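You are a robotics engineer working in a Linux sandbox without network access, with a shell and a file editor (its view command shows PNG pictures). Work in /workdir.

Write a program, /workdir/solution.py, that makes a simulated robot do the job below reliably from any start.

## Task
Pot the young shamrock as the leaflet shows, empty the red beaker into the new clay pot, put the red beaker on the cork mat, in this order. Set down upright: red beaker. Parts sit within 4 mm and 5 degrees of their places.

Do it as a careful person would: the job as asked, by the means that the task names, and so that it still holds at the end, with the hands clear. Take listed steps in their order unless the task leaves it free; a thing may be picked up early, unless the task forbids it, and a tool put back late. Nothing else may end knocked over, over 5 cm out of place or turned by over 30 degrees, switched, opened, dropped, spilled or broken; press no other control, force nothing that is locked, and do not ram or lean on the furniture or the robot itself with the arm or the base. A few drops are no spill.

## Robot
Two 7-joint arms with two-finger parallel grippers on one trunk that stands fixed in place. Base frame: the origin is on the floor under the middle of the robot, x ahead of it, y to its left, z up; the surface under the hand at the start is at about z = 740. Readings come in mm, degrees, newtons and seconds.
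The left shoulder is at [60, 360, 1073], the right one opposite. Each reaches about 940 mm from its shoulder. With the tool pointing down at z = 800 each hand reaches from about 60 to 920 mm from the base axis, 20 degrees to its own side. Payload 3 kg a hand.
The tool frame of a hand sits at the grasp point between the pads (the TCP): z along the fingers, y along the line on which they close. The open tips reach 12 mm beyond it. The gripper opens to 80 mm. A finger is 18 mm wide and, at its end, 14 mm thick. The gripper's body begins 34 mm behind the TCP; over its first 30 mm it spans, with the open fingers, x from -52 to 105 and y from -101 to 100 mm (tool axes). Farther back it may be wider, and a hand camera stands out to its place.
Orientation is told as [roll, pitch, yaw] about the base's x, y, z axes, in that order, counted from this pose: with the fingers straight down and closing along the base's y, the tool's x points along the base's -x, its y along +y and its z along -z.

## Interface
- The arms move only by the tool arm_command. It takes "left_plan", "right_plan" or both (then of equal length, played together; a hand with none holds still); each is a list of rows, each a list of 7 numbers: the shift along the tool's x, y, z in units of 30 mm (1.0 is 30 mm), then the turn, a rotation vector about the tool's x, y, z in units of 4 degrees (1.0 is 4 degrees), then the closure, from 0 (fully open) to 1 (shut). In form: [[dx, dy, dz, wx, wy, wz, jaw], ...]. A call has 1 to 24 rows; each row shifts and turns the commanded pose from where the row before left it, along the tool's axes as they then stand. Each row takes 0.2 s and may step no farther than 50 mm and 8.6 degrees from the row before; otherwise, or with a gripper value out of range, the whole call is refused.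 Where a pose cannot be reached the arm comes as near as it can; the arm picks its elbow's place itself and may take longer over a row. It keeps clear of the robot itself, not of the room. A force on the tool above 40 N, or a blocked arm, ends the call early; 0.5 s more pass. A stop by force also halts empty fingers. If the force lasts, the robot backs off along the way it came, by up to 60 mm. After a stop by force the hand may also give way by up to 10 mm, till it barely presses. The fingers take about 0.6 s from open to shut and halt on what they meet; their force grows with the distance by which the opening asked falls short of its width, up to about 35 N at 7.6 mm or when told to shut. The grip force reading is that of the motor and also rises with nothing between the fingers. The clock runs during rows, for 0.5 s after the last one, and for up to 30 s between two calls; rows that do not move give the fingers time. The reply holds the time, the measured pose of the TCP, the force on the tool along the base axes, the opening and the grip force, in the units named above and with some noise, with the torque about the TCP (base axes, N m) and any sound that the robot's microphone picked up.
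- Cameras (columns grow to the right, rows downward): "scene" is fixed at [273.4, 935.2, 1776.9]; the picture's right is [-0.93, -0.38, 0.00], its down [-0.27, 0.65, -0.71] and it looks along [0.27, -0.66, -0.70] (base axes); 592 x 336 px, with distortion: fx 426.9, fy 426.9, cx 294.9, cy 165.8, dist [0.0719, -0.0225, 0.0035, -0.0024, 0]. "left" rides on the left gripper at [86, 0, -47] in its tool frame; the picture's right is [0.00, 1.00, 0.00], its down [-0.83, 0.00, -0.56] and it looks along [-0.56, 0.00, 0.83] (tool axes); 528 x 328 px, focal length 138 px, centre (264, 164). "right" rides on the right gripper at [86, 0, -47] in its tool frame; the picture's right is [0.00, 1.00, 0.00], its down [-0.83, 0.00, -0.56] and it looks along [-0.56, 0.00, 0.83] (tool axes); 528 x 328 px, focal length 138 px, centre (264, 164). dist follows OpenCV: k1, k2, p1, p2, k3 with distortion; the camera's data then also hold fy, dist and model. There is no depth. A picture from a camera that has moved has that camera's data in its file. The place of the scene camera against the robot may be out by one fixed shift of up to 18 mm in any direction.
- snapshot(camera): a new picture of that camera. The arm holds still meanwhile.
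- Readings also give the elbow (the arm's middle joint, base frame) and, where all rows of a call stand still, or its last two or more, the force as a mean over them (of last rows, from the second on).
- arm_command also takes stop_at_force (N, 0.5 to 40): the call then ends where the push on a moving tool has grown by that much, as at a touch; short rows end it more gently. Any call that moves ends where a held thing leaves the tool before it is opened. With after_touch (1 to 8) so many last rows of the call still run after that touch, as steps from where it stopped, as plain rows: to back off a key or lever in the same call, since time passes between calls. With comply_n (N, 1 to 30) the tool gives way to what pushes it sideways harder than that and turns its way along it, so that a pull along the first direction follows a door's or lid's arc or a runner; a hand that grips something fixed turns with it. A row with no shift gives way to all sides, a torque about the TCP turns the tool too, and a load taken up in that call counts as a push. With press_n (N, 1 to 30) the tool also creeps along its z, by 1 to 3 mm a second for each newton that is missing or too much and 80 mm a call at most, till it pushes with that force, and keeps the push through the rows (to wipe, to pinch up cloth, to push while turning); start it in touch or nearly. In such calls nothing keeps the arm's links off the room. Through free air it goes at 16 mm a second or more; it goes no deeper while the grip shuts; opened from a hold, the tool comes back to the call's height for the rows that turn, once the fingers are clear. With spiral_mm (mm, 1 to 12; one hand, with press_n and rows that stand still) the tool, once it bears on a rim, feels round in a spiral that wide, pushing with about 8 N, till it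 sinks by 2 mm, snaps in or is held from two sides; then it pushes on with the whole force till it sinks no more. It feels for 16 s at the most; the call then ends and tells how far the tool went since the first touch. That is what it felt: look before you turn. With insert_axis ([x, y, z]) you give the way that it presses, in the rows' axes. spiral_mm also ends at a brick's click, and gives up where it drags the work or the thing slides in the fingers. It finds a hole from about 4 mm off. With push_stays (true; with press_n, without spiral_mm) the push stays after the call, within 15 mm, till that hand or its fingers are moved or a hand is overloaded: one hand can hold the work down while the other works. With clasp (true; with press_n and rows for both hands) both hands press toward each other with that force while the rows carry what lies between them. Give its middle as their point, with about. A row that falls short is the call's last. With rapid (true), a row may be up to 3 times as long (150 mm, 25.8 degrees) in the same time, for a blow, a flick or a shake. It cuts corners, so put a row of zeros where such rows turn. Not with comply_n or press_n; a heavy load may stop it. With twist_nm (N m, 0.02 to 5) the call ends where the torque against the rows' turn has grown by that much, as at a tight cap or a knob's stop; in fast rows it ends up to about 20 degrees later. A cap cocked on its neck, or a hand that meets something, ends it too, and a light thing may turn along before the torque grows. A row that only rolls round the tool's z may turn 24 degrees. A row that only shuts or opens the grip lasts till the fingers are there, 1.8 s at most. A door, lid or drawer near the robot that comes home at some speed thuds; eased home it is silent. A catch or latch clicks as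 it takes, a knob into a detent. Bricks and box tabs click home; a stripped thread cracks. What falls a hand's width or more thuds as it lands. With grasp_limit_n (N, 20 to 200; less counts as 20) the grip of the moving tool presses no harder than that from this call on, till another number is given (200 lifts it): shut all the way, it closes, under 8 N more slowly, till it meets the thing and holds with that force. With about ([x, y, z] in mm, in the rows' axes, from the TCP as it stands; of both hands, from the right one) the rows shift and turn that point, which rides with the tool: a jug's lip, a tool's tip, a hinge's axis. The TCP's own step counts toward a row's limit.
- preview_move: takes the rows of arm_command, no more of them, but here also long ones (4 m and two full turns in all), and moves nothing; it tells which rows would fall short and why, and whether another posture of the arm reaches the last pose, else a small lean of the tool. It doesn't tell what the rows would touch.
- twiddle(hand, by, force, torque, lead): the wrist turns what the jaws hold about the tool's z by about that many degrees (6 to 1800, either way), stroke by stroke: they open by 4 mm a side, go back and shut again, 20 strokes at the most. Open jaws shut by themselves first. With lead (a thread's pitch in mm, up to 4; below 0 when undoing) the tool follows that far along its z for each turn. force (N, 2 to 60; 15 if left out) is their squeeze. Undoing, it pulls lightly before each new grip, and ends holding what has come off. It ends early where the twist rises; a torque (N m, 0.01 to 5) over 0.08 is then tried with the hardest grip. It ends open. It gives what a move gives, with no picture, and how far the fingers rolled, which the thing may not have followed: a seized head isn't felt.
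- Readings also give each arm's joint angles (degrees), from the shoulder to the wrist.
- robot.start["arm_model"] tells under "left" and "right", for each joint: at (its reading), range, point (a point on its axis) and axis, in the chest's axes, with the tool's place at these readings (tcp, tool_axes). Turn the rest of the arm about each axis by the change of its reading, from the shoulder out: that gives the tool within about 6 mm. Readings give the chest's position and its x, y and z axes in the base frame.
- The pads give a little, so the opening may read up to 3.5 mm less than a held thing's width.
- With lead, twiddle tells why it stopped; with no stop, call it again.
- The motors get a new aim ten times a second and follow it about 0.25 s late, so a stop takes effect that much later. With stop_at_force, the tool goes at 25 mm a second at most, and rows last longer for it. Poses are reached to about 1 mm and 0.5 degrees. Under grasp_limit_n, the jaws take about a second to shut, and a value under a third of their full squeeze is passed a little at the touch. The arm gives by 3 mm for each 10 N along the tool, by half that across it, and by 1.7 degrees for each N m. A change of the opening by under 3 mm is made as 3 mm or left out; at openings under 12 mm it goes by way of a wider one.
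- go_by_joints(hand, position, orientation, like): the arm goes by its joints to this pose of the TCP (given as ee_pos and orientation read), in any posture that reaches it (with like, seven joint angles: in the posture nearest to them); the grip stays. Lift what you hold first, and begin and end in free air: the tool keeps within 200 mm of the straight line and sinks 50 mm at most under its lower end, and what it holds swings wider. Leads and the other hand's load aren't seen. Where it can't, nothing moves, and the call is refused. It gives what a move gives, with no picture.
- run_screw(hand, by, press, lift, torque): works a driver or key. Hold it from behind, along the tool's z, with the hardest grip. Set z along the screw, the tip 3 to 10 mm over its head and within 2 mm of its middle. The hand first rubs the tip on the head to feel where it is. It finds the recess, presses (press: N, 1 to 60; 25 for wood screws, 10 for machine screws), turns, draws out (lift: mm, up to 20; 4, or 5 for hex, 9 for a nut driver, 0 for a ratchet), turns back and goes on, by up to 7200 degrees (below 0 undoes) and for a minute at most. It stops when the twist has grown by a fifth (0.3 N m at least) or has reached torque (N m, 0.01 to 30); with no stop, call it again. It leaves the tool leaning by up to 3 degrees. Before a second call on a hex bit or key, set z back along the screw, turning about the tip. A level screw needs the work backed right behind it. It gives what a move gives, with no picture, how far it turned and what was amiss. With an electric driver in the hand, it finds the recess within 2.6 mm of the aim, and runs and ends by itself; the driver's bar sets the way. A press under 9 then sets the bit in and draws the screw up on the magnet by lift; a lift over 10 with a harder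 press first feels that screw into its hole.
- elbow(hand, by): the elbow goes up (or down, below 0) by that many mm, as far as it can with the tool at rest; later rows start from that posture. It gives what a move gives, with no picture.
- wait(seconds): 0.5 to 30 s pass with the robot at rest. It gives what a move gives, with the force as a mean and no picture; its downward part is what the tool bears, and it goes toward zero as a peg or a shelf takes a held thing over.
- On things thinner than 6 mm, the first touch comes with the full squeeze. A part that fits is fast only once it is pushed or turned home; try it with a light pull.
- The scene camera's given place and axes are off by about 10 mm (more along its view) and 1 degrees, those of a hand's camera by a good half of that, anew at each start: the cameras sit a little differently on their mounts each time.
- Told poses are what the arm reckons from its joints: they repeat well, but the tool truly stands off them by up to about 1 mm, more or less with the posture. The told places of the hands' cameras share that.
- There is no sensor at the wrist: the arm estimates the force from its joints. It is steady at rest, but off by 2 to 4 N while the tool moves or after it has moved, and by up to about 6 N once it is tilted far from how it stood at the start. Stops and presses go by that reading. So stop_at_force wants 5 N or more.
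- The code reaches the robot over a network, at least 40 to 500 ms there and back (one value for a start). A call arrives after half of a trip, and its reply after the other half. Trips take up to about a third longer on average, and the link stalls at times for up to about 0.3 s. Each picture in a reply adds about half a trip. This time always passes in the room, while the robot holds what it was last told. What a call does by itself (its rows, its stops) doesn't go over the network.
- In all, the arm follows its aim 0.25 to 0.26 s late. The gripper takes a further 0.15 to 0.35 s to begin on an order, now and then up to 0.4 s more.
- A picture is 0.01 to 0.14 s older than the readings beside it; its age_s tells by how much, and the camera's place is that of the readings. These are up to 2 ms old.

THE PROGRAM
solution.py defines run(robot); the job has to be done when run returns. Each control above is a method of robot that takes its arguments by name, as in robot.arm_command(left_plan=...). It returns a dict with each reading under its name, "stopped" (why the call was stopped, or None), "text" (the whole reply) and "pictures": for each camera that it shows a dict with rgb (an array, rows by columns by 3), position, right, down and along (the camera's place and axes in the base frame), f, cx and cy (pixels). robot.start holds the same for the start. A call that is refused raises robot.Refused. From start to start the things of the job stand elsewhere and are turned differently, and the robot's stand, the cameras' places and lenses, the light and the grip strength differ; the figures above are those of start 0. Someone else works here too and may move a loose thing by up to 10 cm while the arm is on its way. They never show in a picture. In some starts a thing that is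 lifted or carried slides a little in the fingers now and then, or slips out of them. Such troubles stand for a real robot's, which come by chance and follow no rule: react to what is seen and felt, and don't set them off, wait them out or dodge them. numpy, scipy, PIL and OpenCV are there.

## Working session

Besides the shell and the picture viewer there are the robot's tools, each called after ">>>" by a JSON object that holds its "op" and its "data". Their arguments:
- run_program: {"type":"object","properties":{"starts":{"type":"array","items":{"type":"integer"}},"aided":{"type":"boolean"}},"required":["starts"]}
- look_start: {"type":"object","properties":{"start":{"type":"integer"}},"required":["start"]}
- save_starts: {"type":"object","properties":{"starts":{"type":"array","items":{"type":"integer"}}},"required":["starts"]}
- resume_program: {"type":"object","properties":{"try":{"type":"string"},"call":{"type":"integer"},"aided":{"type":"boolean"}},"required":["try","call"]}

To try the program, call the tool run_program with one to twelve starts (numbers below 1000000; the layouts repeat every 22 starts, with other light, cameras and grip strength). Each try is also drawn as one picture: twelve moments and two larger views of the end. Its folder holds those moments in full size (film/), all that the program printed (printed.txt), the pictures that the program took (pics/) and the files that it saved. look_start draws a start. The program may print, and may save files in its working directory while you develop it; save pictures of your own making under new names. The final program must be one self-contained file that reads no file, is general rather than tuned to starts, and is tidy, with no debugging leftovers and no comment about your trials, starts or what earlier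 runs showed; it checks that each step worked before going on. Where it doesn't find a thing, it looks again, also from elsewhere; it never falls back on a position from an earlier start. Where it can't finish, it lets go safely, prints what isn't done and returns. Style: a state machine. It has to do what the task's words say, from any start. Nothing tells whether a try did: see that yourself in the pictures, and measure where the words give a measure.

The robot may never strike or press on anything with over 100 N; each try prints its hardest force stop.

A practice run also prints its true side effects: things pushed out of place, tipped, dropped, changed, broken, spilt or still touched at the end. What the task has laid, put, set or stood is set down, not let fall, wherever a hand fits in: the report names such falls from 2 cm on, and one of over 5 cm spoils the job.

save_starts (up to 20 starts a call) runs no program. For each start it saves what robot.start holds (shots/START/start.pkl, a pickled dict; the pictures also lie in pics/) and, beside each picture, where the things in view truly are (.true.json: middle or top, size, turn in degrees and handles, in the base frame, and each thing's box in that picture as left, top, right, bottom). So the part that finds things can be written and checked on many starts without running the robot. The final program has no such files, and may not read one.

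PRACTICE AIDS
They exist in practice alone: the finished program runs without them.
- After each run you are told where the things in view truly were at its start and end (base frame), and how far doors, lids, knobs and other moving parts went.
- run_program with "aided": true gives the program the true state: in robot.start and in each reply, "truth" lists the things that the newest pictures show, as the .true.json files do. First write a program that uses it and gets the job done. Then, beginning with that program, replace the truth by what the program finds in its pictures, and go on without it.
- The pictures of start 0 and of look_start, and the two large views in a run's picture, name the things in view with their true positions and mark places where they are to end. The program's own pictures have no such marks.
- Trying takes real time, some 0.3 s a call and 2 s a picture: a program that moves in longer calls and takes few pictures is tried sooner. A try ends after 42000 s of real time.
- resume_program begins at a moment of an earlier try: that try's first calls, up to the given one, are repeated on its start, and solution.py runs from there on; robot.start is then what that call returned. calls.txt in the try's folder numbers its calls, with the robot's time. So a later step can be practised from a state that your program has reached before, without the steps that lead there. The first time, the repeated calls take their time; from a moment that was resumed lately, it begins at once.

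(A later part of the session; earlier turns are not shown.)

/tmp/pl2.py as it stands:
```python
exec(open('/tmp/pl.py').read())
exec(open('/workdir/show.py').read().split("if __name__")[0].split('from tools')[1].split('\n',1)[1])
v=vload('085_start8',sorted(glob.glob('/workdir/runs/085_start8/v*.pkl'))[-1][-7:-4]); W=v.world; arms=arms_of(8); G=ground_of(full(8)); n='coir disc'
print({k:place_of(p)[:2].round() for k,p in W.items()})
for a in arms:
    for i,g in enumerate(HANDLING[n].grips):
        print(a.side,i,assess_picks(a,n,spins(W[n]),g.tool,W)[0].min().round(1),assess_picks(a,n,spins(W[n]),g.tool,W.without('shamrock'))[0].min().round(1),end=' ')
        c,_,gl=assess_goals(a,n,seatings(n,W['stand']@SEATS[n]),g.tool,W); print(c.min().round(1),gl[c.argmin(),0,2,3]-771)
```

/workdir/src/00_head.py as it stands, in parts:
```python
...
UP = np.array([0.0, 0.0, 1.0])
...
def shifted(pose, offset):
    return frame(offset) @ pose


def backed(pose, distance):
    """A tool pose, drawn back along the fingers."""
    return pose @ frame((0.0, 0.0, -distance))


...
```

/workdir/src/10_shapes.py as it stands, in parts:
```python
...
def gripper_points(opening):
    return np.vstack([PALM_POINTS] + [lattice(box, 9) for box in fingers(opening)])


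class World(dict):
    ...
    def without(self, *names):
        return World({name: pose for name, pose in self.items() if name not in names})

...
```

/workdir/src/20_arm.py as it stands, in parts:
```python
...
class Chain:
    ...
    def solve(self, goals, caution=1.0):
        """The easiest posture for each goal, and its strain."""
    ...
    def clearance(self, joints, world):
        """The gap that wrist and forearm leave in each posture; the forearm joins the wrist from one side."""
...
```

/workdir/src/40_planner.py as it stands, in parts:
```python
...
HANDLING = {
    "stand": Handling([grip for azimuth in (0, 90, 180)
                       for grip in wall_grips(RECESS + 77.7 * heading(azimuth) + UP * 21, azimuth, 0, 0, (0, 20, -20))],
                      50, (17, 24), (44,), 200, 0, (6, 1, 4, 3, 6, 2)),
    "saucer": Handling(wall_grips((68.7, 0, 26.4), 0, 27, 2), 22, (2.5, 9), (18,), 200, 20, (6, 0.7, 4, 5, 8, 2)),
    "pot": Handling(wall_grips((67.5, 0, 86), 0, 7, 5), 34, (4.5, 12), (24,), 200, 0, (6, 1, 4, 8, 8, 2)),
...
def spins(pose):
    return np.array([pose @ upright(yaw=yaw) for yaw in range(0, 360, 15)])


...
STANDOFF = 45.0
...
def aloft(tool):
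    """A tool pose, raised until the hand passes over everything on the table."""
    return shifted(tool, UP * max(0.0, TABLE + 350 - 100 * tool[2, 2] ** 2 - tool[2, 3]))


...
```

```bash
cd /workdir && cat >> /tmp/pl2.py <<'E'
print()
for a in arms:
  for i in (6,7,10,11,12,13):
    g=HANDLING[n].grips[i]; tools=spins(W[n])@g.tool; before=backed(tools,STANDOFF); Wn=W.without(n)
    keys=np.stack([tools, before, shifted(before, UP * 60), np.array([aloft(t) for t in before])], axis=1)
    q,st=a.chain.solve(keys.reshape(-1,4,4)); st=st.reshape(-1,4); cl=a.chain.clearance(q,Wn).reshape(-1,4); gp=Wn.clearance(keys.reshape(-1,4,4),gripper_points(78)).reshape(-1,4); q=np.degrees(q).reshape(-1,4,7)
    for k in range(24):
        if np.isfinite(st[k,:3]).any() and k%2==0: print(a.side,i,k*15,st[k].round(1),cl[k].round(),gp[k].round(),q[k,:,3].round())
E
python3 /tmp/pl2.py | sed -n '30,$p'
```

```text
left 6 0 [inf inf 2.6 inf] [25. 25. 25. 25.] [-2. -3. 24. 25.] [35. 27. 41. 34.]
left 6 330 [inf 2.1 1.  1.1] [25. 25. 25. 25.] [ 4. 17. 25. 25.] [ 6. 44. 50. 48.]
left 7 0 [inf inf 2.6 inf] [25. 25. 25. 25.] [-2. 20. 25. 25.] [35. 27. 42. 35.]
left 7 330 [inf 2.4 1.3 1.3] [25. 25. 25. 25.] [ 4. 17. 25. 25.] [ 6. 43. 50. 48.]
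left 10 0 [inf 1.2 0.8 0.6] [17. 25. 25. 25.] [-9. -4.  4. 25.] [16. 51. 57. 58.]
left 10 300 [inf 1.6 0.9 0.7] [25. 25. 25. 25.] [ 3. 25. 25. 25.] [ 6. 47. 53. 52.]
left 10 330 [inf 1.5 1.1 0.5] [25. 25. 25. 25.] [ 3.  4. 25. 25.] [29. 58. 64. 65.]
left 11 0 [inf 1.2 0.8 0.6] [19. 25. 25. 25.] [ 4. 20. 25. 25.] [ 9. 51. 57. 58.]
left 11 330 [inf 1.8 1.4 0.8] [25. 25. 25. 25.] [ 4.  4. 25. 25.] [29. 59. 64. 65.]
left 12 0 [inf 1.4 1.1 0.6] [ 5. 25. 25. 25.] [-16.  -3.  -4.  25.] [34. 59. 65. 69.]
left 12 300 [inf 1.1 0.8 0.5] [25. 25. 25. 25.] [-16.  19.  25.  25.] [31. 54. 60. 63.]
left 12 330 [6.2 inf inf 1.2] [-3. 25. 25. 25.] [-16.  -3.  25.  25.] [42. 68. 74. 76.]
left 13 0 [inf 1.3 1.  0.5] [ 5. 25. 25. 25.] [ 4. 10. 25. 25.] [34. 59. 65. 69.]
left 13 300 [inf 1.7 1.7 inf] [25. 25. 25. 25.] [ 4. 25. 25. 25.] [32. 54. 61. 64.]
right 6 0 [inf 0.9 0.7 0.6] [11. 25. 25. 25.] [-2. -3. 24. 25.] [28. 55. 59. 57.]
right 6 30 [inf 0.9 0.7 0.5] [23. 25. 25. 25.] [-33. -19.  23.  25.] [37. 58. 63. 61.]
right 6 60 [inf 1.5 0.9 1.1] [25. 25. 25. 25.] [-31. -26.  20.  25.] [11. 46. 52. 47.]
right 7 0 [inf 0.9 0.7 0.6] [11. 25. 25. 25.] [-2. 20. 25. 25.] [28. 54. 59. 57.]
right 7 30 [inf 1.2 1.  0.9] [23. 25. 25. 25.] [-33. -19.  23.  25.] [37. 59. 63. 61.]
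right 10 0 [1.8 1.  0.8 0.5] [-12.  25.  25.  25.] [-9. -4.  4. 25.] [48. 64. 68. 69.]
right 10 30 [1.9 2.  1.4 0.5] [11. 25. 25. 25.] [-32. -16.   4.  25.] [51. 68. 72. 74.]
right 10 60 [inf 0.8 0.6 0.5] [18. 25. 25. 25.] [-33. -38.  10.  25.] [35. 57. 61. 61.]
right 10 330 [inf 4.1 1.3 2. ] [-1. 25. 25. 25.] [ 3.  4. 25. 25.] [ 6. 40. 47. 43.]
right 11 0 [1.8 1.  0.8 0.5] [-12.  25.  25.  25.] [ 4. 20. 25. 25.] [48. 64. 68. 69.]
right 11 30 [2.3 2.8 1.9 0.9] [-1. 25. 25. 25.] [-32. -16.  23.  25.] [52. 69. 73. 74.]
right 11 60 [inf 4.5 inf inf] [18. 25. 25. 25.] [-33. -38.  10.  25.] [35. 57. 62. 61.]
right 11 330 [inf 4.  1.2 2. ] [-1. 25. 25. 25.] [ 4.  4. 25. 25.] [ 6. 40. 47. 43.]
right 12 0 [2.1 2.1 1.6 0.6] [-9.  3. 25. 25.] [-16.  -3.  -4.  25.] [52. 68. 73. 78.]
right 12 60 [1.8 0.8 0.6 0.4] [ 6. 25. 25. 25.] [-32. -37.   1.  25.] [46. 62. 68. 70.]
right 12 330 [inf 1.3 0.9 0.7] [-24.  15.  25.  25.] [-16.  -3.  25.  25.] [23. 50. 56. 55.]
right 13 0 [2.  2.  1.6 0.6] [-9.  3. 25. 25.] [ 4. 10. 25. 25.] [52. 68. 73. 78.]
right 13 60 [2.6 1.1 1.1 inf] [ 9. 25. 25. 25.] [-32. -37.   1.  25.] [45. 62. 68. 70.]
right 13 330 [inf 1.2 0.7 0.6] [-24.  15.  25.  25.] [ 3. -3. 25. 25.] [23. 50. 55. 55.]
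```

```bash
cd /workdir; ls; wc -l src/*; cat src/00_head.py src/10_shapes.py
```

```text
__pycache__
build.sh
bundle.py
carve.py
carve2.py
debug_tail.py
ed.py
ev.py
kin.py
lg.py
lg.sh
lib0.py
measure.py
mkresume.py
pics
runs
search.py
shots
show.py
showlog.py
showlog2.py
solution.py
src
start0
tmp
tools.py
xl.sh
xp.sh
xr.sh
  108 src/00_head.py
  134 src/10_shapes.py
  179 src/20_arm.py
  362 src/30_eyes.py
  351 src/40_planner.py
  445 src/50_job.py
 1579 total
"""Pot the young shamrock as the leaflet shows, pour the soil in, and put the beaker on the cork mat.

The job is a state machine (class Job). It rests on a model of the things on the table (World), on the hand
cameras that keep this model up to date (Eyes), on a planner that picks grips and paths in it (Planner), and on
the two arms (Arm). Lengths are in mm and angles in degrees, joint angles in radians. A pose is a 4 x 4 matrix in
the base frame; the pose of a thing is that of the middle of its foot.
"""
from collections import Counter, namedtuple
from itertools import product

import cv2
import numpy as np
from scipy.ndimage import map_coordinates, maximum_filter1d
from scipy.spatial.transform import Rotation

# ---------------------------------------------------------------------------------------------------- geometry

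TABLE = 740.0
UP = np.array([0.0, 0.0, 1.0])
POINTING_DOWN = np.diag([-1.0, 1.0, -1.0])


def heading(azimuth):
    """The level unit vector at this azimuth."""
    return np.array([np.cos(np.radians(azimuth)), np.sin(np.radians(azimuth)), 0.0])


def bearing(vector):
    """The azimuth of a vector."""
    return np.degrees(np.arctan2(vector[1], vector[0]))


def wrapped(angle):
    return (angle + 180.0) % 360.0 - 180.0


def frame(position=(0.0, 0.0, 0.0), axes=np.eye(3)):
    pose = np.eye(4)
    pose[:3, :3], pose[:3, 3] = axes, position
    return pose


def turning(vector):
    """The rotation matrix of a rotation vector."""
    return Rotation.from_rotvec(np.radians(vector)).as_matrix()


def upright(x=0.0, y=0.0, z=0.0, yaw=0.0):
    return frame((x, y, z), turning(UP * yaw))


def shifted(pose, offset):
    return frame(offset) @ pose


def backed(pose, distance):
    """A tool pose, drawn back along the fingers."""
    return pose @ frame((0.0, 0.0, -distance))


def inverse(pose):
    return np.linalg.inv(pose)


def place_of(pose):
    return pose[..., :3, 3]


def yaw_of(pose):
    return bearing(pose[:3, 0])


def tilt_of(pose):
    return np.degrees(np.arccos(np.clip(pose[2, 2], -1.0, 1.0)))


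def apply(pose, points):
    """Points given in a frame, or in each of a stack of frames, as seen from outside."""
    return points @ np.swapaxes(pose[..., :3, :3], -1, -2) + pose[..., None, :3, 3]


def turn_between(first, second):
    """The rotation vector that leads from one pose to another, in the axes of the first."""
    return np.degrees(Rotation.from_matrix(first[:3, :3].T @ second[:3, :3]).as_rotvec())


def apart(first, second):
    """The distance and the angle between two poses."""
    return np.linalg.norm(place_of(first) - place_of(second)), np.linalg.norm(turn_between(first, second))


def blend(first, second, share):
    return frame(place_of(first) + share * (place_of(second) - place_of(first)),
                 first[:3, :3] @ turning(share * turn_between(first, second)))


def leaning(azimuth, lean, camera_up=False):
    """Tool axes with the fingers leaning from straight down toward an azimuth; the jaws close level."""
    ahead, angle = heading(azimuth), np.radians(lean)
    along = np.sin(angle) * ahead - np.cos(angle) * UP
    camera = (np.cos(angle) * ahead + np.sin(angle) * UP) * (1 if camera_up else -1)
    return np.column_stack([camera, np.cross(along, camera), along])


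def unit(vectors):
    return vectors / np.maximum(np.linalg.norm(vectors, axis=-1, keepdims=True), 1e-9)


# ------------------------------------------------------------------------------------------------------ things

def ring(radius, z, count=64):
    angles = np.linspace(0, 2 * np.pi, count, endpoint=False)
    return np.column_stack([radius * np.cos(angles), radius * np.sin(angles), np.full(count, float(z))])


def corners(box):
    """The corners of a box that is given by its spans along x, y and z."""
    return np.array(list(product(*box)), float)


def lattice(box, spacing):
    """Points all over the faces of a box."""
    points = np.array(list(product(*(np.linspace(a, b, int(np.ceil(abs(b - a) / spacing)) + 1) for a, b in box))))
    return points[np.isclose(points[:, :, None], np.array(box)).any(axis=(1, 2))]


class Turned:
    """A round solid, given by its half section (radius, z); each hull lists the circles of a convex part of it."""
    SCALE, SIZE, FLOOR = 2, 400, 200

    def __init__(self, section, *hulls):
        section = np.array(section, float)
        solid = np.zeros((self.SIZE * self.SCALE,) * 2, np.uint8)
        cv2.fillPoly(solid, [np.rint((section + (0, self.FLOOR)) * self.SCALE).astype(np.int32)], 1)
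        outside, inside = (cv2.distanceTransform(m, cv2.DIST_L2, cv2.DIST_MASK_PRECISE) for m in (1 - solid, solid))
        self.field = (outside - inside) / self.SCALE
        self.hulls = [np.vstack([ring(*circle) for circle in hull]) for hull in hulls or [section]]
        self.skin = np.vstack([ring(r, z, int(r / 2) + 1) for r, z in section])
        self.radius, self.height = section.max(axis=0)

    def distance(self, points):
        cells = np.stack([points[..., 2] + self.FLOOR, np.hypot(points[..., 0], points[..., 1])]) * self.SCALE
        rows, columns = np.clip(np.rint(cells).astype(int), 0, len(self.field) - 1)
        return self.field[rows, columns]


class Boxes:
    """A solid made of boxes, which may all lean by one angle about x."""

    def __init__(self, *boxes, lean=0.0):
        self.boxes, self.axes = np.array(boxes, float), turning((lean, 0.0, 0.0))
        self.hulls = [lattice(box, 14) @ self.axes.T for box in boxes]
        self.skin = np.vstack(self.hulls)
        self.radius, self.height = np.hypot(*self.skin.T[:2]).max(), self.skin[:, 2].max()

    def distance(self, points):
        beyond = np.abs((points @ self.axes)[..., None, :] - self.boxes.mean(axis=2)) - np.ptp(self.boxes, axis=2) / 2
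        return (np.linalg.norm(np.maximum(beyond, 0), axis=-1) + np.minimum(beyond.max(axis=-1), 0)).min(axis=-1)


class Stand(Boxes):
    """A box with a round recess."""

    def distance(self, points):
        recess = np.maximum(np.linalg.norm((points - RECESS)[..., :2], axis=-1) - 67.5, 6 - points[..., 2])
        return np.maximum(super().distance(points), -recess)


SHAPES = {
    "stand": Stand(((-87.7, 87.7), (-103.7, 103.7), (0, 20.2))),
    "saucer": Turned([(0, 0), (64.2, 0), (71.55, 26.2), (65.8, 26.2), (54.7, 4.5), (0, 4.5)]),
    "pot": Turned([(0, 0), (47, 0), (56, 34), (66, 68.6), (69, 68.6), (70.7, 85.4), (64.5, 85.4), (42.2, 7), (0, 7)],
                  [(47, 0), (66, 68.6)], [(69, 68.6), (70.7, 85.4)]),
    "drainage disc": Turned([(0, 0), (27.7, 0), (27.7, 11), (0, 11)]),
    "coir disc": Turned([(0, 0), (27.7, 0), (27.7, 12), (0, 12)]),
    "shamrock": Turned([(0, 0), (22, 0), (27.5, 46), (48, 62), (48, 80), (42, 90), (29, 110), (16, 121), (0, 128)],
                       [(22.4, 0), (24.1, 5), (26.3, 18), (27.2, 32), (27.2, 40), (24.7, 46)]),
    "label": Boxes(((-27.7, 27.7), (-2, 2), (14, 43.4)), ((-7, 7), (-2, 2), (0, 14))),
    "block": Boxes(((-34, 34), (-25, 25), (0, 21))),
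    "beaker": Turned([(0, 0), (25.8, 0), (26.7, 35), (27.6, 70), (28.5, 105), (29.4, 139.7), (27, 139.7), (23, 4), (0, 4)]),
    "mat": Boxes(((-54.8, 54.8), (-54.8, 54.8), (0, 5))),
    "leaflet": Boxes(((-210, 210), (0, 4), (0, 297)), lean=-27.0),
}

SLOT = np.array([0.0, -87.5, 21.0])
RECESS = np.array([0.0, 16.0, 0.0])
SEATS = {name: frame(RECESS + UP * height) for name, height in
         {"saucer": 6.0, "pot": 11.5, "drainage disc": 19.0, "coir disc": 31.0, "shamrock": 44.0}.items()}
SEATS["label"] = frame(SLOT - UP * 14)

# The gripper in its tool frame: housing, connector, camera and the camera's stalk.
PALM = [((-20, 20), (-100, 100), (-60, -34)), ((-28, 28), (-102, 102), (-155, -60)),
        ((-52, -28), (-16, 16), (-80, -44)), ((72, 114), (-16, 16), (-82, -50)), ((28, 72), (-5, 5), (-98, -72))]
PALM_POINTS = np.vstack([lattice(box, 11 if box[2][1] > -55 else 22) for box in PALM])
LENS, GAZE = np.array([86.0, 0.0, -47.0]), np.array([-0.5633, 0.0, 0.8262])


def fingers(opening):
    """The boxes of both fingers in the tool frame."""
    sections = ((9, 14, (0, 12)), (10, 17, (-8, 0)), (10.5, 22, (-17, -8)), (10.5, 25, (-34, -17)))
    return [((-width, width), sorted((side * opening / 2, side * (opening / 2 + thickness))), span)
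            for side in (1, -1) for width, thickness, span in sections]


def gripper_points(opening):
    return np.vstack([PALM_POINTS] + [lattice(box, 9) for box in fingers(opening)])


class World(dict):
    """The poses of the things, by name."""

    def without(self, *names):
        return World({name: pose for name, pose in self.items() if name not in names})

    def moved(self, name, pose):
        return World({**self, name: pose})

    def distance(self, points, limit=60.0, table=True):
        """How far the points are from the nearest thing or the table, up to a limit."""
        flat = points.reshape(-1, 3)
        nearest = np.minimum(flat[:, 2] - TABLE, limit) if table else np.full(len(flat), limit)
        for name, pose in self.items():
            shape = SHAPES[name]
            offset, span = flat - place_of(pose), shape.radius + limit + shape.height * np.hypot(*pose[:2, 2])
            near = (offset[:, 0] ** 2 + offset[:, 1] ** 2 < span ** 2) & (offset[:, 2] < shape.height + span)
            nearest[near] = np.minimum(nearest[near], shape.distance(offset[near] @ pose[:3, :3]))
        return nearest.reshape(points.shape[:-1])

    def clearance(self, poses, points, limit=25.0, table=True):
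        """For each pose, the gap that is left round the points that ride with it."""
        return np.concatenate([self.distance(apply(poses[k:k + 200], points), limit, table).min(axis=1)
                               for k in range(0, len(poses), 200)])

    def settled(self, name, pose):
        """Where a thing comes to stand if it sinks straight down from a pose."""
        heights = np.append(np.arange(pose[2, 3] + 3, TABLE, -0.5), TABLE)
        sunk = np.array([upright(*place_of(pose)[:2], z, yaw_of(pose)) for z in heights])
        foot = SHAPES[name].skin[SHAPES[name].skin[:, 2] < 1] / 2
        blocked = self.without(name).clearance(sunk, foot, table=False) < 0
        return sunk[np.append(blocked[1:], True).argmax()]
```

```bash
cd /workdir; cat src/20_arm.py
```

```text
# -------------------------------------------------------------------------------------------------------- arms

# Balls that fill the forearm: their offsets from the wrist, sideways and toward the elbow, and their radii.
FOREARM = ((-8, 0, 55), (35, 0, 56), (72, 0, 57), (85, 60, 46), (80, 120, 44), (50, 180, 55), (0, 220, 62), (0, 300, 65))


class Chain:
    """The kinematics of one arm, for many postures at once."""

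    def __init__(self, model, chest, chest_axes):
        axes, origin = np.array(chest_axes, float).T, np.array(chest, float)
        self.at = np.radians(model["at"])
        self.low, self.high = np.radians(model["range"]).T
        self.points = np.array(model["point"]) @ axes.T + origin
        self.axes = unit(np.array(model["axis"]) @ axes.T)
        self.tool = frame(axes @ model["tcp"] + origin, axes @ np.array(model["tool_axes"]).T)
        self.cross = np.array([np.cross(np.eye(3), axis) for axis in self.axes])
        self.shoulder = self.points[0]

    def forward(self, joints):
        """The tool's poses, and a point on each joint's axis with its direction."""
        count = len(joints)
        turned, moved = np.tile(np.eye(3), (count, 1, 1)), np.zeros((count, 3))
        points, axes = np.empty((count, 7, 3)), np.empty((count, 7, 3))
        for j, cross in enumerate(self.cross):
            points[:, j], axes[:, j] = turned @ self.points[j] + moved, turned @ self.axes[j]
            angle = (joints[:, j] - self.at[j])[:, None, None]
            turned = turned @ (np.eye(3) + np.sin(angle) * cross + (1 - np.cos(angle)) * (cross @ cross))
            moved = points[:, j] - turned @ self.points[j]
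        poses = np.tile(np.eye(4), (count, 1, 1))
        poses[:, :3, :3], poses[:, :3, 3] = turned, moved
        return poses @ self.tool, points, axes

    def converge(self, joints, goals, rounds):
        """Postures near the given ones that reach the goals with the elbow up, and whether they do."""
        joints = joints.copy()
        for left in range(rounds, -1, -1):
            poses, points, axes = self.forward(joints)
            twist = Rotation.from_matrix(goals[..., :3, :3] @ np.swapaxes(poses[:, :3, :3], 1, 2)).as_rotvec()
            error = np.hstack([(place_of(goals) - place_of(poses)) / 300, twist])
            size = np.linalg.norm(error, axis=1)
            if not left:
                return joints, size < 0.004
            error *= np.minimum(1.0, 0.4 / np.maximum(size, 1e-9))[:, None]
            effect = np.concatenate([np.cross(axes, place_of(poses)[:, None] - points) / 300, axes], axis=2)
            drift = np.zeros_like(joints)
            drift[:, 2] = -0.2 * joints[:, 2] * (left > 2)
            error -= np.einsum("nj,njk->nk", drift, effect)
            normal = np.swapaxes(effect, 1, 2) @ effect + 1e-3 * np.eye(6)
            joints += drift + (effect @ np.linalg.solve(normal, error[..., None]))[..., 0]
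            joints[:, :6] = np.clip(joints[:, :6], self.low[:6], self.high[:6])

    def strain(self, joints, caution):
        """How awkward postures are; infinite next to a joint's stop, a stretched elbow or a straight wrist."""
        room = np.degrees(np.minimum(joints - self.low, self.high - joints))
        room[:, 3] = np.minimum(room[:, 3], np.degrees(joints[:, 3]) - 32)
        room[:, 5] = np.minimum(room[:, 5], np.degrees(joints[:, 5]) - 8)
        return np.where(room.min(axis=1) > 7 * caution, ((14 / np.maximum(room, 1.0)) ** 2).sum(axis=1), np.inf)

    def solve(self, goals, caution=1.0):
        """The easiest posture for each goal, and its strain."""
        wrists = np.radians([0.0, 100.0, -100.0])
        goals = np.repeat(goals, len(wrists), axis=0)
        reach = place_of(backed(goals, 200)) - self.shoulder
        seeds = np.tile(np.radians([0.0, 20.0, 0.0, 95.0, 0.0, 85.0, 0.0]), (len(goals), 1))
        seeds[:, 0] = np.arctan2(reach[:, 1], reach[:, 0]) * self.axes[0, 2]
        seeds[:, 4] = np.resize(wrists, len(goals))
        poses, _, axes = self.forward(seeds)
        roll = np.swapaxes(poses[:, :3, :3], 1, 2) @ goals[:, :3, :3]
        sense = np.sum(axes[:, 6] * poses[:, :3, 2], axis=1)
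        seeds[:, 6] = sense * np.arctan2(roll[:, 1, 0] - roll[:, 0, 1], roll[:, 0, 0] + roll[:, 1, 1])
        joints, reached = self.converge(seeds, goals, 24)
        joints[:, 6] = (joints[:, 6] - self.low[6]) % (2 * np.pi) + self.low[6]
        strain = np.where(reached, self.strain(joints, caution), np.inf).reshape(-1, len(wrists))
        best = strain.argmin(axis=1)
        each = np.arange(len(best))
        return joints.reshape(-1, len(wrists), 7)[each, best], strain[each, best]

    def clearance(self, joints, world):
        """The gap that wrist and forearm leave in each posture; the forearm joins the wrist from one side."""
        poses, points, axes = self.forward(joints)
        elbow, wrist, aside = points[:, 3], points[:, 5], axes[:, 5]
        back = axes[:, 4] * np.sign(np.sum(axes[:, 4] * (elbow - wrist), axis=1, keepdims=True))
        balls = [(place_of(backed(poses, depth)), radius) for depth, radius in ((150, 48), (207, 56), (245, 50))]
        balls += [(wrist + out * aside + up * back, radius) for out, up, radius in FOREARM]
        centres, radii = zip(*balls, (elbow, 65))
        return (world.distance(np.stack(centres, axis=1), 90.0) - radii).min(axis=1)

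    def trace(self, joints, poses, caution):
        """The postures on a way through these poses, and the worst strain on it."""
        postures, joints = [], joints[None]
        for pose in poses:
            joints, reached = self.converge(joints, pose, 7)
            if not reached[0]:
                return None, np.inf
            postures.append(joints[0])
        postures = np.array(postures)
        return postures, self.strain(postures, caution).max()


class Arm:
    """One arm with its gripper. Both arms share one dict that holds the newest readings."""

    def __init__(self, robot, side, readings):
        self.robot, self.side, self.readings = robot, side, readings
        self.chain = Chain(readings["arm_model"][side], readings["chest position"], readings["chest axes"])
        self.outward = np.sign(self.chain.shoulder[1])
        self.closure, self.slipped = 0.0, False

    def read(self, name):
        return self.readings[self.side + "_" + name]

    @property
    def pose(self):
        axes = Rotation.from_euler("xyz", self.read("orientation"), degrees=True).as_matrix() @ POINTING_DOWN
        return frame(self.read("ee_pos"), axes)

    @property
    def joints(self):
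        return np.radians(self.read("joint angles"))

    @property
    def opening(self):
        return self.read("opening")

    @property
    def caution(self):
        """The share of its margins that a plan keeps: with a thing already in hand, a tighter way will do."""
        return 0.3 if self.closure == 1 else 1.0

    def command(self, rows, **options):
        self.readings.update(self.robot.arm_command(**{self.side + "_plan": rows}, **options))
        self.slipped |= "left the tool" in str(self.readings["stopped"])

    def follow(self, poses, step=30.0, turn=6.0, linger=1e-3, shake=0.0, **options):
        """Move through the poses, easing in and out. True if the tool got there.

        A row goes at most a step and a turn, and each leg lingers for at least so many rows. The tool may shake to
        and fro along its x on the way.
        """
        track = [self.pose] + list(poses)
        efforts = [max(*np.divide(apart(a, b), (step, turn)), linger) for a, b in zip(track, track[1:])]
        marks = np.concatenate([[0.0], np.cumsum(efforts)])
        calls = int(np.ceil(marks[-1] / 22))
        count = int(np.ceil(marks[-1] / calls + 1.6))
        pace = np.minimum(1.0, np.minimum(np.arange(1, count + 1), np.arange(count, 0, -1)) / 2.5)
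        for call in range(calls):
            rows, last = [], self.pose
            for row, mark in enumerate((call + np.cumsum(pace) / pace.sum()) * marks[-1] / calls, 1):
                leg = min(np.searchsorted(marks, mark), len(efforts)) - 1
                pose = blend(track[leg], track[leg + 1], (mark - marks[leg]) / efforts[leg])
                pose = pose @ frame((shake * (-1) ** row * (row < count), 0.0, 0.0))
                shift = last[:3, :3].T @ (place_of(pose) - place_of(last))
                rows.append([*(shift / 30).tolist(), *(turn_between(last, pose) / 4).tolist(), self.closure])
                last = pose
            self.command(rows, **options)
            distance, angle = apart(self.pose, last)
            if self.readings["stopped"] or distance > 5 or angle > 3:
                return False
        return True

    def swing(self, pose, joints):
        """Go by the joints to a pose, in the posture nearest to the given one. True if the tool got there."""
        angles = Rotation.from_matrix(pose[:3, :3] @ POINTING_DOWN).as_euler("xyz", degrees=True)
        try:
            self.readings.update(self.robot.go_by_joints(hand=self.side, position=place_of(pose).tolist(),
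                                                         orientation=angles.tolist(),
                                                         like=np.degrees(joints).tolist()))
        except self.robot.Refused:
            return False
        distance, angle = apart(self.pose, pose)
        return distance < 8 and angle < 4

    def set_jaws(self, opening, **options):
        self.closure = float(np.clip(1 - opening / 80, 0.0, 1.0))
        self.command([[0.0] * 6 + [self.closure]], **options)
        self.slipped = False
```

```bash
cd /workdir; cat src/40_planner.py
```

```text
# ------------------------------------------------------------------------------------------------------- grips

# A way to take a thing: the tool's pose in the thing's frame, and how much it is disliked.
Grip = namedtuple("Grip", "tool cost")

# How a thing is handled: its grips, the jaws' opening before the grip, on the thing and by stages after it, the
# squeeze, how far above its seat it may be let go where the hand fits no deeper, and its play in the tool's axes.
Handling = namedtuple("Handling", "grips gap widths release squeeze drop play")

# The hand does not reach the pot's floor. A disc that falls flat may skid far aside, so it is let go tipped.
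TIPPED = 9.0


def wall_grips(point, azimuth, lean, depth, sways=(0,)):
    """One finger on each side of a wall that faces an azimuth; the fingers lean inward and may sway along it."""
    return [Grip(backed(frame(point, leaning(azimuth + 180, lean) @ turning(UP * side) @ turning((0, sway, 0))),
                        abs(sway) / 7 - depth), abs(sway) / 20) for side in (90, -90) for sway in sways]


def disc_grips(height):
    """The more the hand leans in the pot, the farther the disc has to fall; the last leans only serve to fetch it."""
    return [Grip(backed(frame(UP * (height - 4 + max(0, lean - 12) / 7), leaning(0, TIPPED + lean, camera_up)), 10),
                 abs(lean) / 5) for lean in (0, 7, -7, 14, -14, 22, 31) for camera_up in (False, True)]


def tuft_grip(azimuth, radius, aside, height, skew, lean, cost):
    """A pinch on one tuft of leaves: the root ball is too soft to be gripped."""
    place = radius * heading(azimuth) + aside * heading(azimuth + 90) + UP * height
    return Grip(frame(place, leaning(azimuth + 180 + skew, lean)), cost)


HANDLING = {
    "stand": Handling([grip for azimuth in (0, 90, 180)
                       for grip in wall_grips(RECESS + 77.7 * heading(azimuth) + UP * 21, azimuth, 0, 0, (0, 20, -20))],
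                      50, (17, 24), (44,), 200, 0, (6, 1, 4, 3, 6, 2)),
    "saucer": Handling(wall_grips((68.7, 0, 26.4), 0, 27, 2), 22, (2.5, 9), (18,), 200, 20, (6, 0.7, 4, 5, 8, 2)),
    "pot": Handling(wall_grips((67.5, 0, 86), 0, 7, 5), 34, (4.5, 12), (24,), 200, 0, (6, 1, 4, 8, 8, 2)),
    "drainage disc": Handling(disc_grips(12), 78, (51, 58), (57, 62), 20, 36, (3, 1, 3, 0, 0, 0)),
    "coir disc": Handling(disc_grips(13), 78, (51, 58), (57, 62), 20, 24, (3, 1, 3, 0, 0, 0)),
    "shamrock": Handling([tuft_grip(17, 13, -1.5, 104, -11, 22, 0), tuft_grip(17, 13, -1.5, 104, -11, 29, 0.3),
                          tuft_grip(165, 12, 2, 110, -4, 23, 2), tuft_grip(165, 12, 2, 110, -4, 29, 2.3),
                          tuft_grip(235, 13.5, 0, 105, -13, 13, 6), tuft_grip(306, 14, -6, 107, -13, 15, 10),
                          tuft_grip(306, 14, -6, 107, -13, 24, 12), tuft_grip(91, 8, 0, 109, -18, 15, 16)],
                         80, (28, 41), (44, 80), 20, 0, (4, 4, 1, 3, 3, 0)),
    "label": Handling([Grip(frame(UP * height, leaning(90, lean)), cost)
                       for lean, height, cost in ((20, 38, 0), (28, 38, 1), (35, 38, 2), (13, 42, 1.5), (7, 47, 3))],
                      72, (52, 58), (68,), 200, 0, (3, 0.5, 3, 0.5, 6, 1)),
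    "beaker": Handling([Grip(backed(frame(UP * 58, leaning(0, 86, True)), 2), 0)],
                       80, (49, 58), (80, 62, 80), 200, 0, (6, 0.5, 2, 1, 8, 1)),
}
DISCS = ("drainage disc", "coir disc")
ROUND = ("saucer", "pot", *DISCS, "beaker")

# The pour: at each tilt of the beaker, how far its lip is from the pot's axis and above the pot's foot, and what
# share of its sweep along the rim is still to come. The first tilts lead in, and the soil flows at the others.
POUR = np.array([(0, 104, 250, 1), (30, 94, 226, 1), (60, 76, 168, 1), (80, 64, 122, 1), (100, 62, 93, 1),
                 (111, 62, 95, 1), (118, 62, 98, 0.46), (124, 62, 103, 0), (130, 62, 111, 0), (143, 62, 125, 0)])
TILTS, LEAD_IN = (0, 30, 60, 80, *np.arange(100, 143, 2.5)), 4
LIP = np.array([29.0, 0.0, 140.0])

# The ways to pour: where the lip ends, seen from the shamrock, on which side the hand is, and how wide the sweep is.
# Under a narrow sweep the soil heaps up to the rim, and the last crumbs glance off leaves that reach far out.
POURS = list(product(range(0, 360, 15), (90, -90, 60, -60), (60, 40, 15)))
POUR_COSTS = np.array([(np.interp(end, range(0, 360, 10), FOLIAGE) - min(FOLIAGE)) / 3 + (60 - sweep) / 4
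                       for end, _, sweep in POURS])


def spins(pose):
    return np.array([pose @ upright(yaw=yaw) for yaw in range(0, 360, 15)])


def placings(name, pose):
    """The goals of setting a thing down. A goal is a sequence of the thing's poses."""
    return (spins(pose) if name in ROUND + ("shamrock",) else pose[None])[:, None]


def seatings(name, pose):
    """The goals of bringing a thing to its seat. The coir disc lands a little toward its low edge."""
    tip = frame((-1.0 * (name == "coir disc"), 0, 0), turning((0, TIPPED * (name in DISCS), 0)))
    return placings(name, pose) @ tip


def pourings(world):
    """The goals of pouring. The beaker is skewed so that the hand stays off the leaves."""
    stages = np.column_stack([np.interp(TILTS, POUR[:, 0], column) for column in POUR.T])
    swings = {(side, sweep): np.array([
        upright(yaw=np.sign(side) * sweep * share) @ upright(-radius, 0, height, -13 * np.sign(side))
        @ frame(axes=turning((0, tilt, 0))) @ upright(*-LIP, side) for tilt, radius, height, share in stages])
        for side, sweep in {pour[1:] for pour in POURS}}
    return np.array([upright(*place_of(world["pot"]), yaw_of(world["shamrock"]) + end + 180) @ swings[side, sweep]
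                     for end, side, sweep in POURS])


# ---------------------------------------------------------------------------------------------------- planning

STANDOFF = 45.0

Transfer = namedtuple("Transfer", "cost arm name start grip joints goals")
Delivery = namedtuple("Delivery", "path goal")


def densified(poses, step=25.0, turn=10.0):
    dense = [poses[0]]
    for first, second in zip(poses, poses[1:]):
        count = int(max(np.divide(apart(first, second), (step, turn)))) + 1
        dense += [blend(first, second, share / count) for share in range(1, count + 1)]
    return np.array(dense)


def aloft(tool):
    """A tool pose, raised until the hand passes over everything on the table."""
    return shifted(tool, UP * max(0.0, TABLE + 350 - 100 * tool[2, 2] ** 2 - tool[2, 3]))


def assess(arm, tools, riders, world, margin):
    """The cost of each sequence of tool poses, infinite if it is out of reach or too tight, and its first posture."""
    count, length = tools.shape[:2]
    gaps = world.clearance(tools.reshape(-1, 4, 4), riders).reshape(count, length).min(axis=1)
    costs, joints = np.full(count, np.inf), np.zeros((count, 7))
    free = (gaps >= margin * arm.caution) & (np.linalg.norm(place_of(tools) - arm.chain.shoulder, axis=-1).max(axis=1) < 1000)
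    if free.any():
        postures, strain = arm.chain.solve(tools[free].reshape(-1, 4, 4), arm.caution)
        strain[arm.chain.clearance(postures, world) < 6 * arm.caution] = np.inf
        costs[free] = strain.reshape(-1, length).max(axis=1) + 20 / (gaps[free] + 5)
        joints[free] = postures[::length]
    return costs, joints


def passable(arm, joints, tools, world):
    """The last posture on a way through tool poses; None if the arm cannot follow it or would touch something."""
    postures, strain = arm.chain.trace(joints, densified(tools), arm.caution)
    free = np.isfinite(strain) and arm.chain.clearance(postures, world).min() > 5 * arm.caution - 1
    return postures[-1] if free else None


def assess_picks(arm, name, starts, grip, world):
    tools = starts @ grip
    before = backed(tools, STANDOFF)
    keys = np.stack([tools, before, shifted(before, UP * 60), np.array([aloft(tool) for tool in before])], axis=1)
    return assess(arm, keys, gripper_points(HANDLING[name].gap), world.without(name), 2.0)


def assess_goals(arm, name, goals, grip, world):
    """The cost and first posture of each goal, and the goals raised to where the hand fits."""
    handling, world = HANDLING[name], world.without(name)
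    riders = gripper_points(handling.release[-1])
    if goals.shape[1] > 1:
        riders = np.vstack([gripper_points(handling.widths[1]), apply(inverse(grip), SHAPES[name].skin)])
        costs, joints = assess(arm, goals[:, ::3] @ grip, riders, world, 2.0)
        return costs + POUR_COSTS, joints, goals
    goals, tight = goals.copy(), np.ones(len(goals), bool)
    for _ in range(handling.drop // 2):
        tight[tight] = world.clearance(goals[tight, 0] @ grip, riders, 3.0) < 1.5
        if not tight.any():
            break
        goals[tight, 0, 2, 3] += 2
    tools = goals[:, 0] @ grip
    return (*assess(arm, np.stack([tools, backed(tools, STANDOFF)], axis=1), riders, world, 1.5), goals)


def carry_path(name, start, end, turn, grip, world):
    """Poses of a thing from start to end, turning it about the vertical and passing low over what is in the way."""
    count = int(max(np.linalg.norm(place_of(end - start)[:2]) / 25, abs(turn) / 10)) + 2
    track = np.array([frame(place_of(start) + share * place_of(end - start) * (1, 1, 0),
                            turning(UP * turn * (share - 1)) @ end[:3, :3]) for share in np.linspace(0, 1, count)])
    riders = np.vstack([SHAPES[name].skin, apply(grip, gripper_points(HANDLING[name].widths[1]))])
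    track[:, 2, 3] = min(start[2, 3], end[2, 3])
    track[[0, -1], 2, 3] = start[2, 3], end[2, 3]
    tight = np.ones(count, bool)
    while tight.any():
        tight[tight] = world.clearance(track[tight], riders) < 22
        track[tight, 2, 3] += 8
    heights = maximum_filter1d(track[:, 2, 3], 5)
    track[:, 2, 3] = np.minimum(np.maximum.accumulate(heights), np.maximum.accumulate(heights[::-1])[::-1])
    return track


def deliver(arm, joints, name, start, goal, grip, world):
    """The way on which an arm takes a held thing from its pose to just above a goal; None if there is none."""
    world = world.without(name)
    turn = wrapped(yaw_of(goal[0]) - yaw_of(start))
    for turn in [turn, turn - 360 * np.sign(turn)][:1 + (abs(turn) > 90)]:
        path = carry_path(name, start, goal[0], turn, grip, world)
        if passable(arm, joints, np.concatenate([[start], path, goal]) @ grip, world) is not None:
            return Delivery(path, goal)
    return None


def posture_change(first, second):
    return np.abs(first - second) @ (0.3, 0.3, 1.0, 0.3, 1.5, 0.5, 0.5)


def plan_delivery(arm, name, start, goals, world):
    """The best way to one of the goals for the thing that an arm holds."""
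    grip = inverse(start) @ arm.pose
    costs, joints, goals = assess_goals(arm, name, goals, grip, world)
    costs += posture_change(joints, arm.joints) + np.linalg.norm(place_of(goals[:, 0] - start), axis=1) / 100
    ways = (deliver(arm, arm.joints, name, start, goals[k], grip, world)
            for k in np.argsort(costs)[:12] if np.isfinite(costs[k]))
    return next(filter(None, ways), None)


def plan_transfer(arms, name, goals, world):
    """The best arm and grip to take a thing to one of the goals; None if there is none."""
    starts = spins(world[name]) if name in ROUND else world[name][None]
    options = []
    for arm, grip in product(arms, HANDLING[name].grips):
        pick_costs, picks = assess_picks(arm, name, starts, grip.tool, world)
        if np.isfinite(pick_costs).any():
            goal_costs, places, raised_goals = assess_goals(arm, name, goals, grip.tool, world)
            costs = grip.cost + pick_costs[:, None] + goal_costs + posture_change(picks[:, None], places)
            options += [(Transfer(costs[i, j], arm, name, starts[i], grip.tool, picks[i], goals), raised_goals[j])
                        for i, j in zip(*np.nonzero(np.isfinite(costs)))]
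    for transfer, goal in sorted(options, key=lambda option: option[0].cost)[:25]:
        arm, tool = transfer.arm, transfer.start @ transfer.grip
        before = backed(tool, STANDOFF)
        if (passable(arm, transfer.joints, [tool, before, aloft(before)], world.without(name)) is not None
                and deliver(arm, transfer.joints, name, transfer.start, goal, transfer.grip, world)):
            return transfer
    return None


def free_spots(name, world, ground):
    """Places on the known ground where a thing can be put aside, and the room round it there."""
    spots = raised(grid_of(TABLE_REGION, 20.0), TABLE).reshape(-1, 3)
    spots = spots[[cv2.pointPolygonTest(ground, tuple(spot[:2]), True) > 0.7 * SHAPES[name].radius for spot in spots]]
    room = np.min([world.without(name).distance(spots + UP * z, 180.0, table=False) for z in (3, 80)], axis=0)
    room -= SHAPES[name].radius
    return spots[room > 14], room[room > 14]


def spread_spots(arms, name, world, ground, central):
    """A few free spots, well apart: the roomy and near ones first, and if asked those that both arms reach."""
    spots, room = free_spots(name, world, ground)
    reaches = [np.linalg.norm((spots - arm.chain.shoulder)[:, :2], axis=1) for arm in arms]
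    reach = np.max(reaches, axis=0) if central else np.min(reaches, axis=0) + 30
    costs = np.maximum(reach, 730) / 30 + 100 / room + np.linalg.norm(spots - place_of(world[name]), axis=1) / 300
    for _ in range(8):
        if np.isfinite(costs).any():
            spot = spots[costs.argmin()]
            costs[np.linalg.norm(spots - spot, axis=1) < 55] = np.inf
            yield spot


def pickable(arms, name, world):
    starts = spins(world[name]) if name in ROUND else world[name][None]
    return any(np.isfinite(assess_picks(arm, name, starts, grip.tool, world)[0]).any()
               for arm, grip in product(arms, HANDLING[name].grips))


def plan_detour(arms, name, goals, world, ground, other, limit):
    """Put the thing itself, or another one that is in its way, aside, so that the transfer costs less than a limit."""
    if not pickable(arms, other, world):
        return None
    for spot in spread_spots(arms, other, world, ground, other == name):
        options = []
        for yaw in range(0, 360, 60) if other == name == "shamrock" else [0]:
            aside = upright(*spot, yaw)
            second = plan_transfer(arms, name, goals, world.moved(other, aside))
            if second and second.cost < limit:
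                any_turn = other in ROUND or other != name
                options.append((second.cost, placings(other, aside) if any_turn else aside[None, None]))
        for _, asides in sorted(options, key=lambda option: option[0]):
            first = plan_transfer(arms, other, asides, world)
            if first:
                return first
    return None


def plan_clearing(arms, name, goals, world, ground, loose):
    """Where no single detour helps, put the loose thing that is nearest to the thing or its goal farther away."""
    def nearness(place):
        return min(np.linalg.norm((place - place_of(pose))[:2]) for pose in (world[name], goals[0, -1]))

    for other in sorted(set(loose) - {name}, key=lambda other: nearness(place_of(world[other]))):
        for spot in spread_spots(arms, other, world, ground, False):
            if nearness(spot) > max(220.0, nearness(place_of(world[other])) + 50):
                transfer = plan_transfer(arms, other, placings(other, frame(spot)), world)
                if transfer:
                    return transfer
    return None


def plan_step(arms, name, goals, world, ground, loose):
    """The next transfer toward taking a thing to a goal; it may put a loose thing, or this one, aside first."""
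    direct = plan_transfer(arms, name, goals, world)
    if direct and direct.cost < 15:
        return direct
    limit = direct.cost - 6 if direct else np.inf
    for other in loose:
        freed = other != name and plan_transfer(arms, name, goals, world.without(other))
        detour = freed and freed.cost < limit and plan_detour(arms, name, goals, world, ground, other, limit)
        if detour:
            return detour
    relay = name in loose and plan_detour(arms, name, goals, world, ground, name, limit)
    return relay or direct or plan_clearing(arms, name, goals, world, ground, loose)


def assembled(world, stand):
    return World({**world, "stand": stand, **{name: stand @ seat for name, seat in SEATS.items()}})


def workable(arms, world, stand):
    """Whether the discs and the label can be put in, and the soil poured, with the stand in this pose."""
    def within_reach(name, goals, world):
        return any(np.isfinite(assess_goals(arm, name, goals, grip.tool, world)[0]).any()
                   for grip, arm in product(HANDLING[name].grips, arms))

    done = assembled(world, stand).without("beaker")
    if not within_reach("coir disc", seatings("coir disc", done["coir disc"]), done.without("shamrock", "label")):
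        return False
    label = plan_transfer(arms, "label", done["label"][None, None], done.moved("label", world["label"]))
    return label and label.cost < 15 and within_reach("beaker", pourings(done), done)


def plan_stand(arms, world, ground):
    """The smallest move of the stand that makes it workable; None if there is none."""
    moves = [(distance / 42 + abs(turn) / 26 + 3 * (distance > 42 or abs(turn) > 26), distance * heading(azimuth), turn)
             for distance in (0, 21, 42, 70, 100, 140) for azimuth in range(0, 360 if distance else 1, 30)
             for turn in (0, 13, -13, 26, -26, 50, -50, 90, -90, 135, -135, 180)]
    skin = SHAPES["stand"].skin
    for _, shift, turn in sorted(moves, key=lambda move: move[0]):
        stand = shifted(world["stand"], shift) @ upright(yaw=turn)
        if (min(cv2.pointPolygonTest(ground, tuple(p[:2]), True) for p in apply(stand, skin[::7])) > -15
                and world.without("stand").clearance(stand[None], skin, table=False)[0] > 10
                and workable(arms, world, stand)):
            transfer = plan_transfer(arms, "stand", stand[None, None], world)
            if transfer:
                return transfer
    return None


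def plan_view(arm, eye, target, world):
    """The easiest tool pose that has the camera at the eye with the target well in view, and its posture."""
    axes = [leaning(azimuth, lean) for azimuth in range(0, 360, 20) for lean in (-28, -14, 0, 14)]
    tools = np.array([frame(eye - a @ LENS, a) for a in axes if (a @ GAZE) @ unit(target - eye) > 0.925])
    costs, joints = assess(arm, tools[:, None], gripper_points(80), world, 12.0)
    best = np.argmin(costs + posture_change(joints, arm.joints))
    return (tools[best], joints[best]) if np.isfinite(costs[best]) else None


def plan_peek(arm, name, start, target, side, world):
    """The way to a pose from which the camera of a loaded hand sees the target past one side of the load."""
    grip = inverse(start) @ arm.pose
    goals = []
    for axes in (spins(start) @ grip)[:, :3, :3]:
        eye = target - 380 * unit(axes @ (GAZE + (0, 0.9 * side, 0)) - 0.3 * UP)
        goals.append([frame(eye - axes @ LENS, axes) @ inverse(grip)])
    return plan_delivery(arm, name, start, np.array(goals), world)
```

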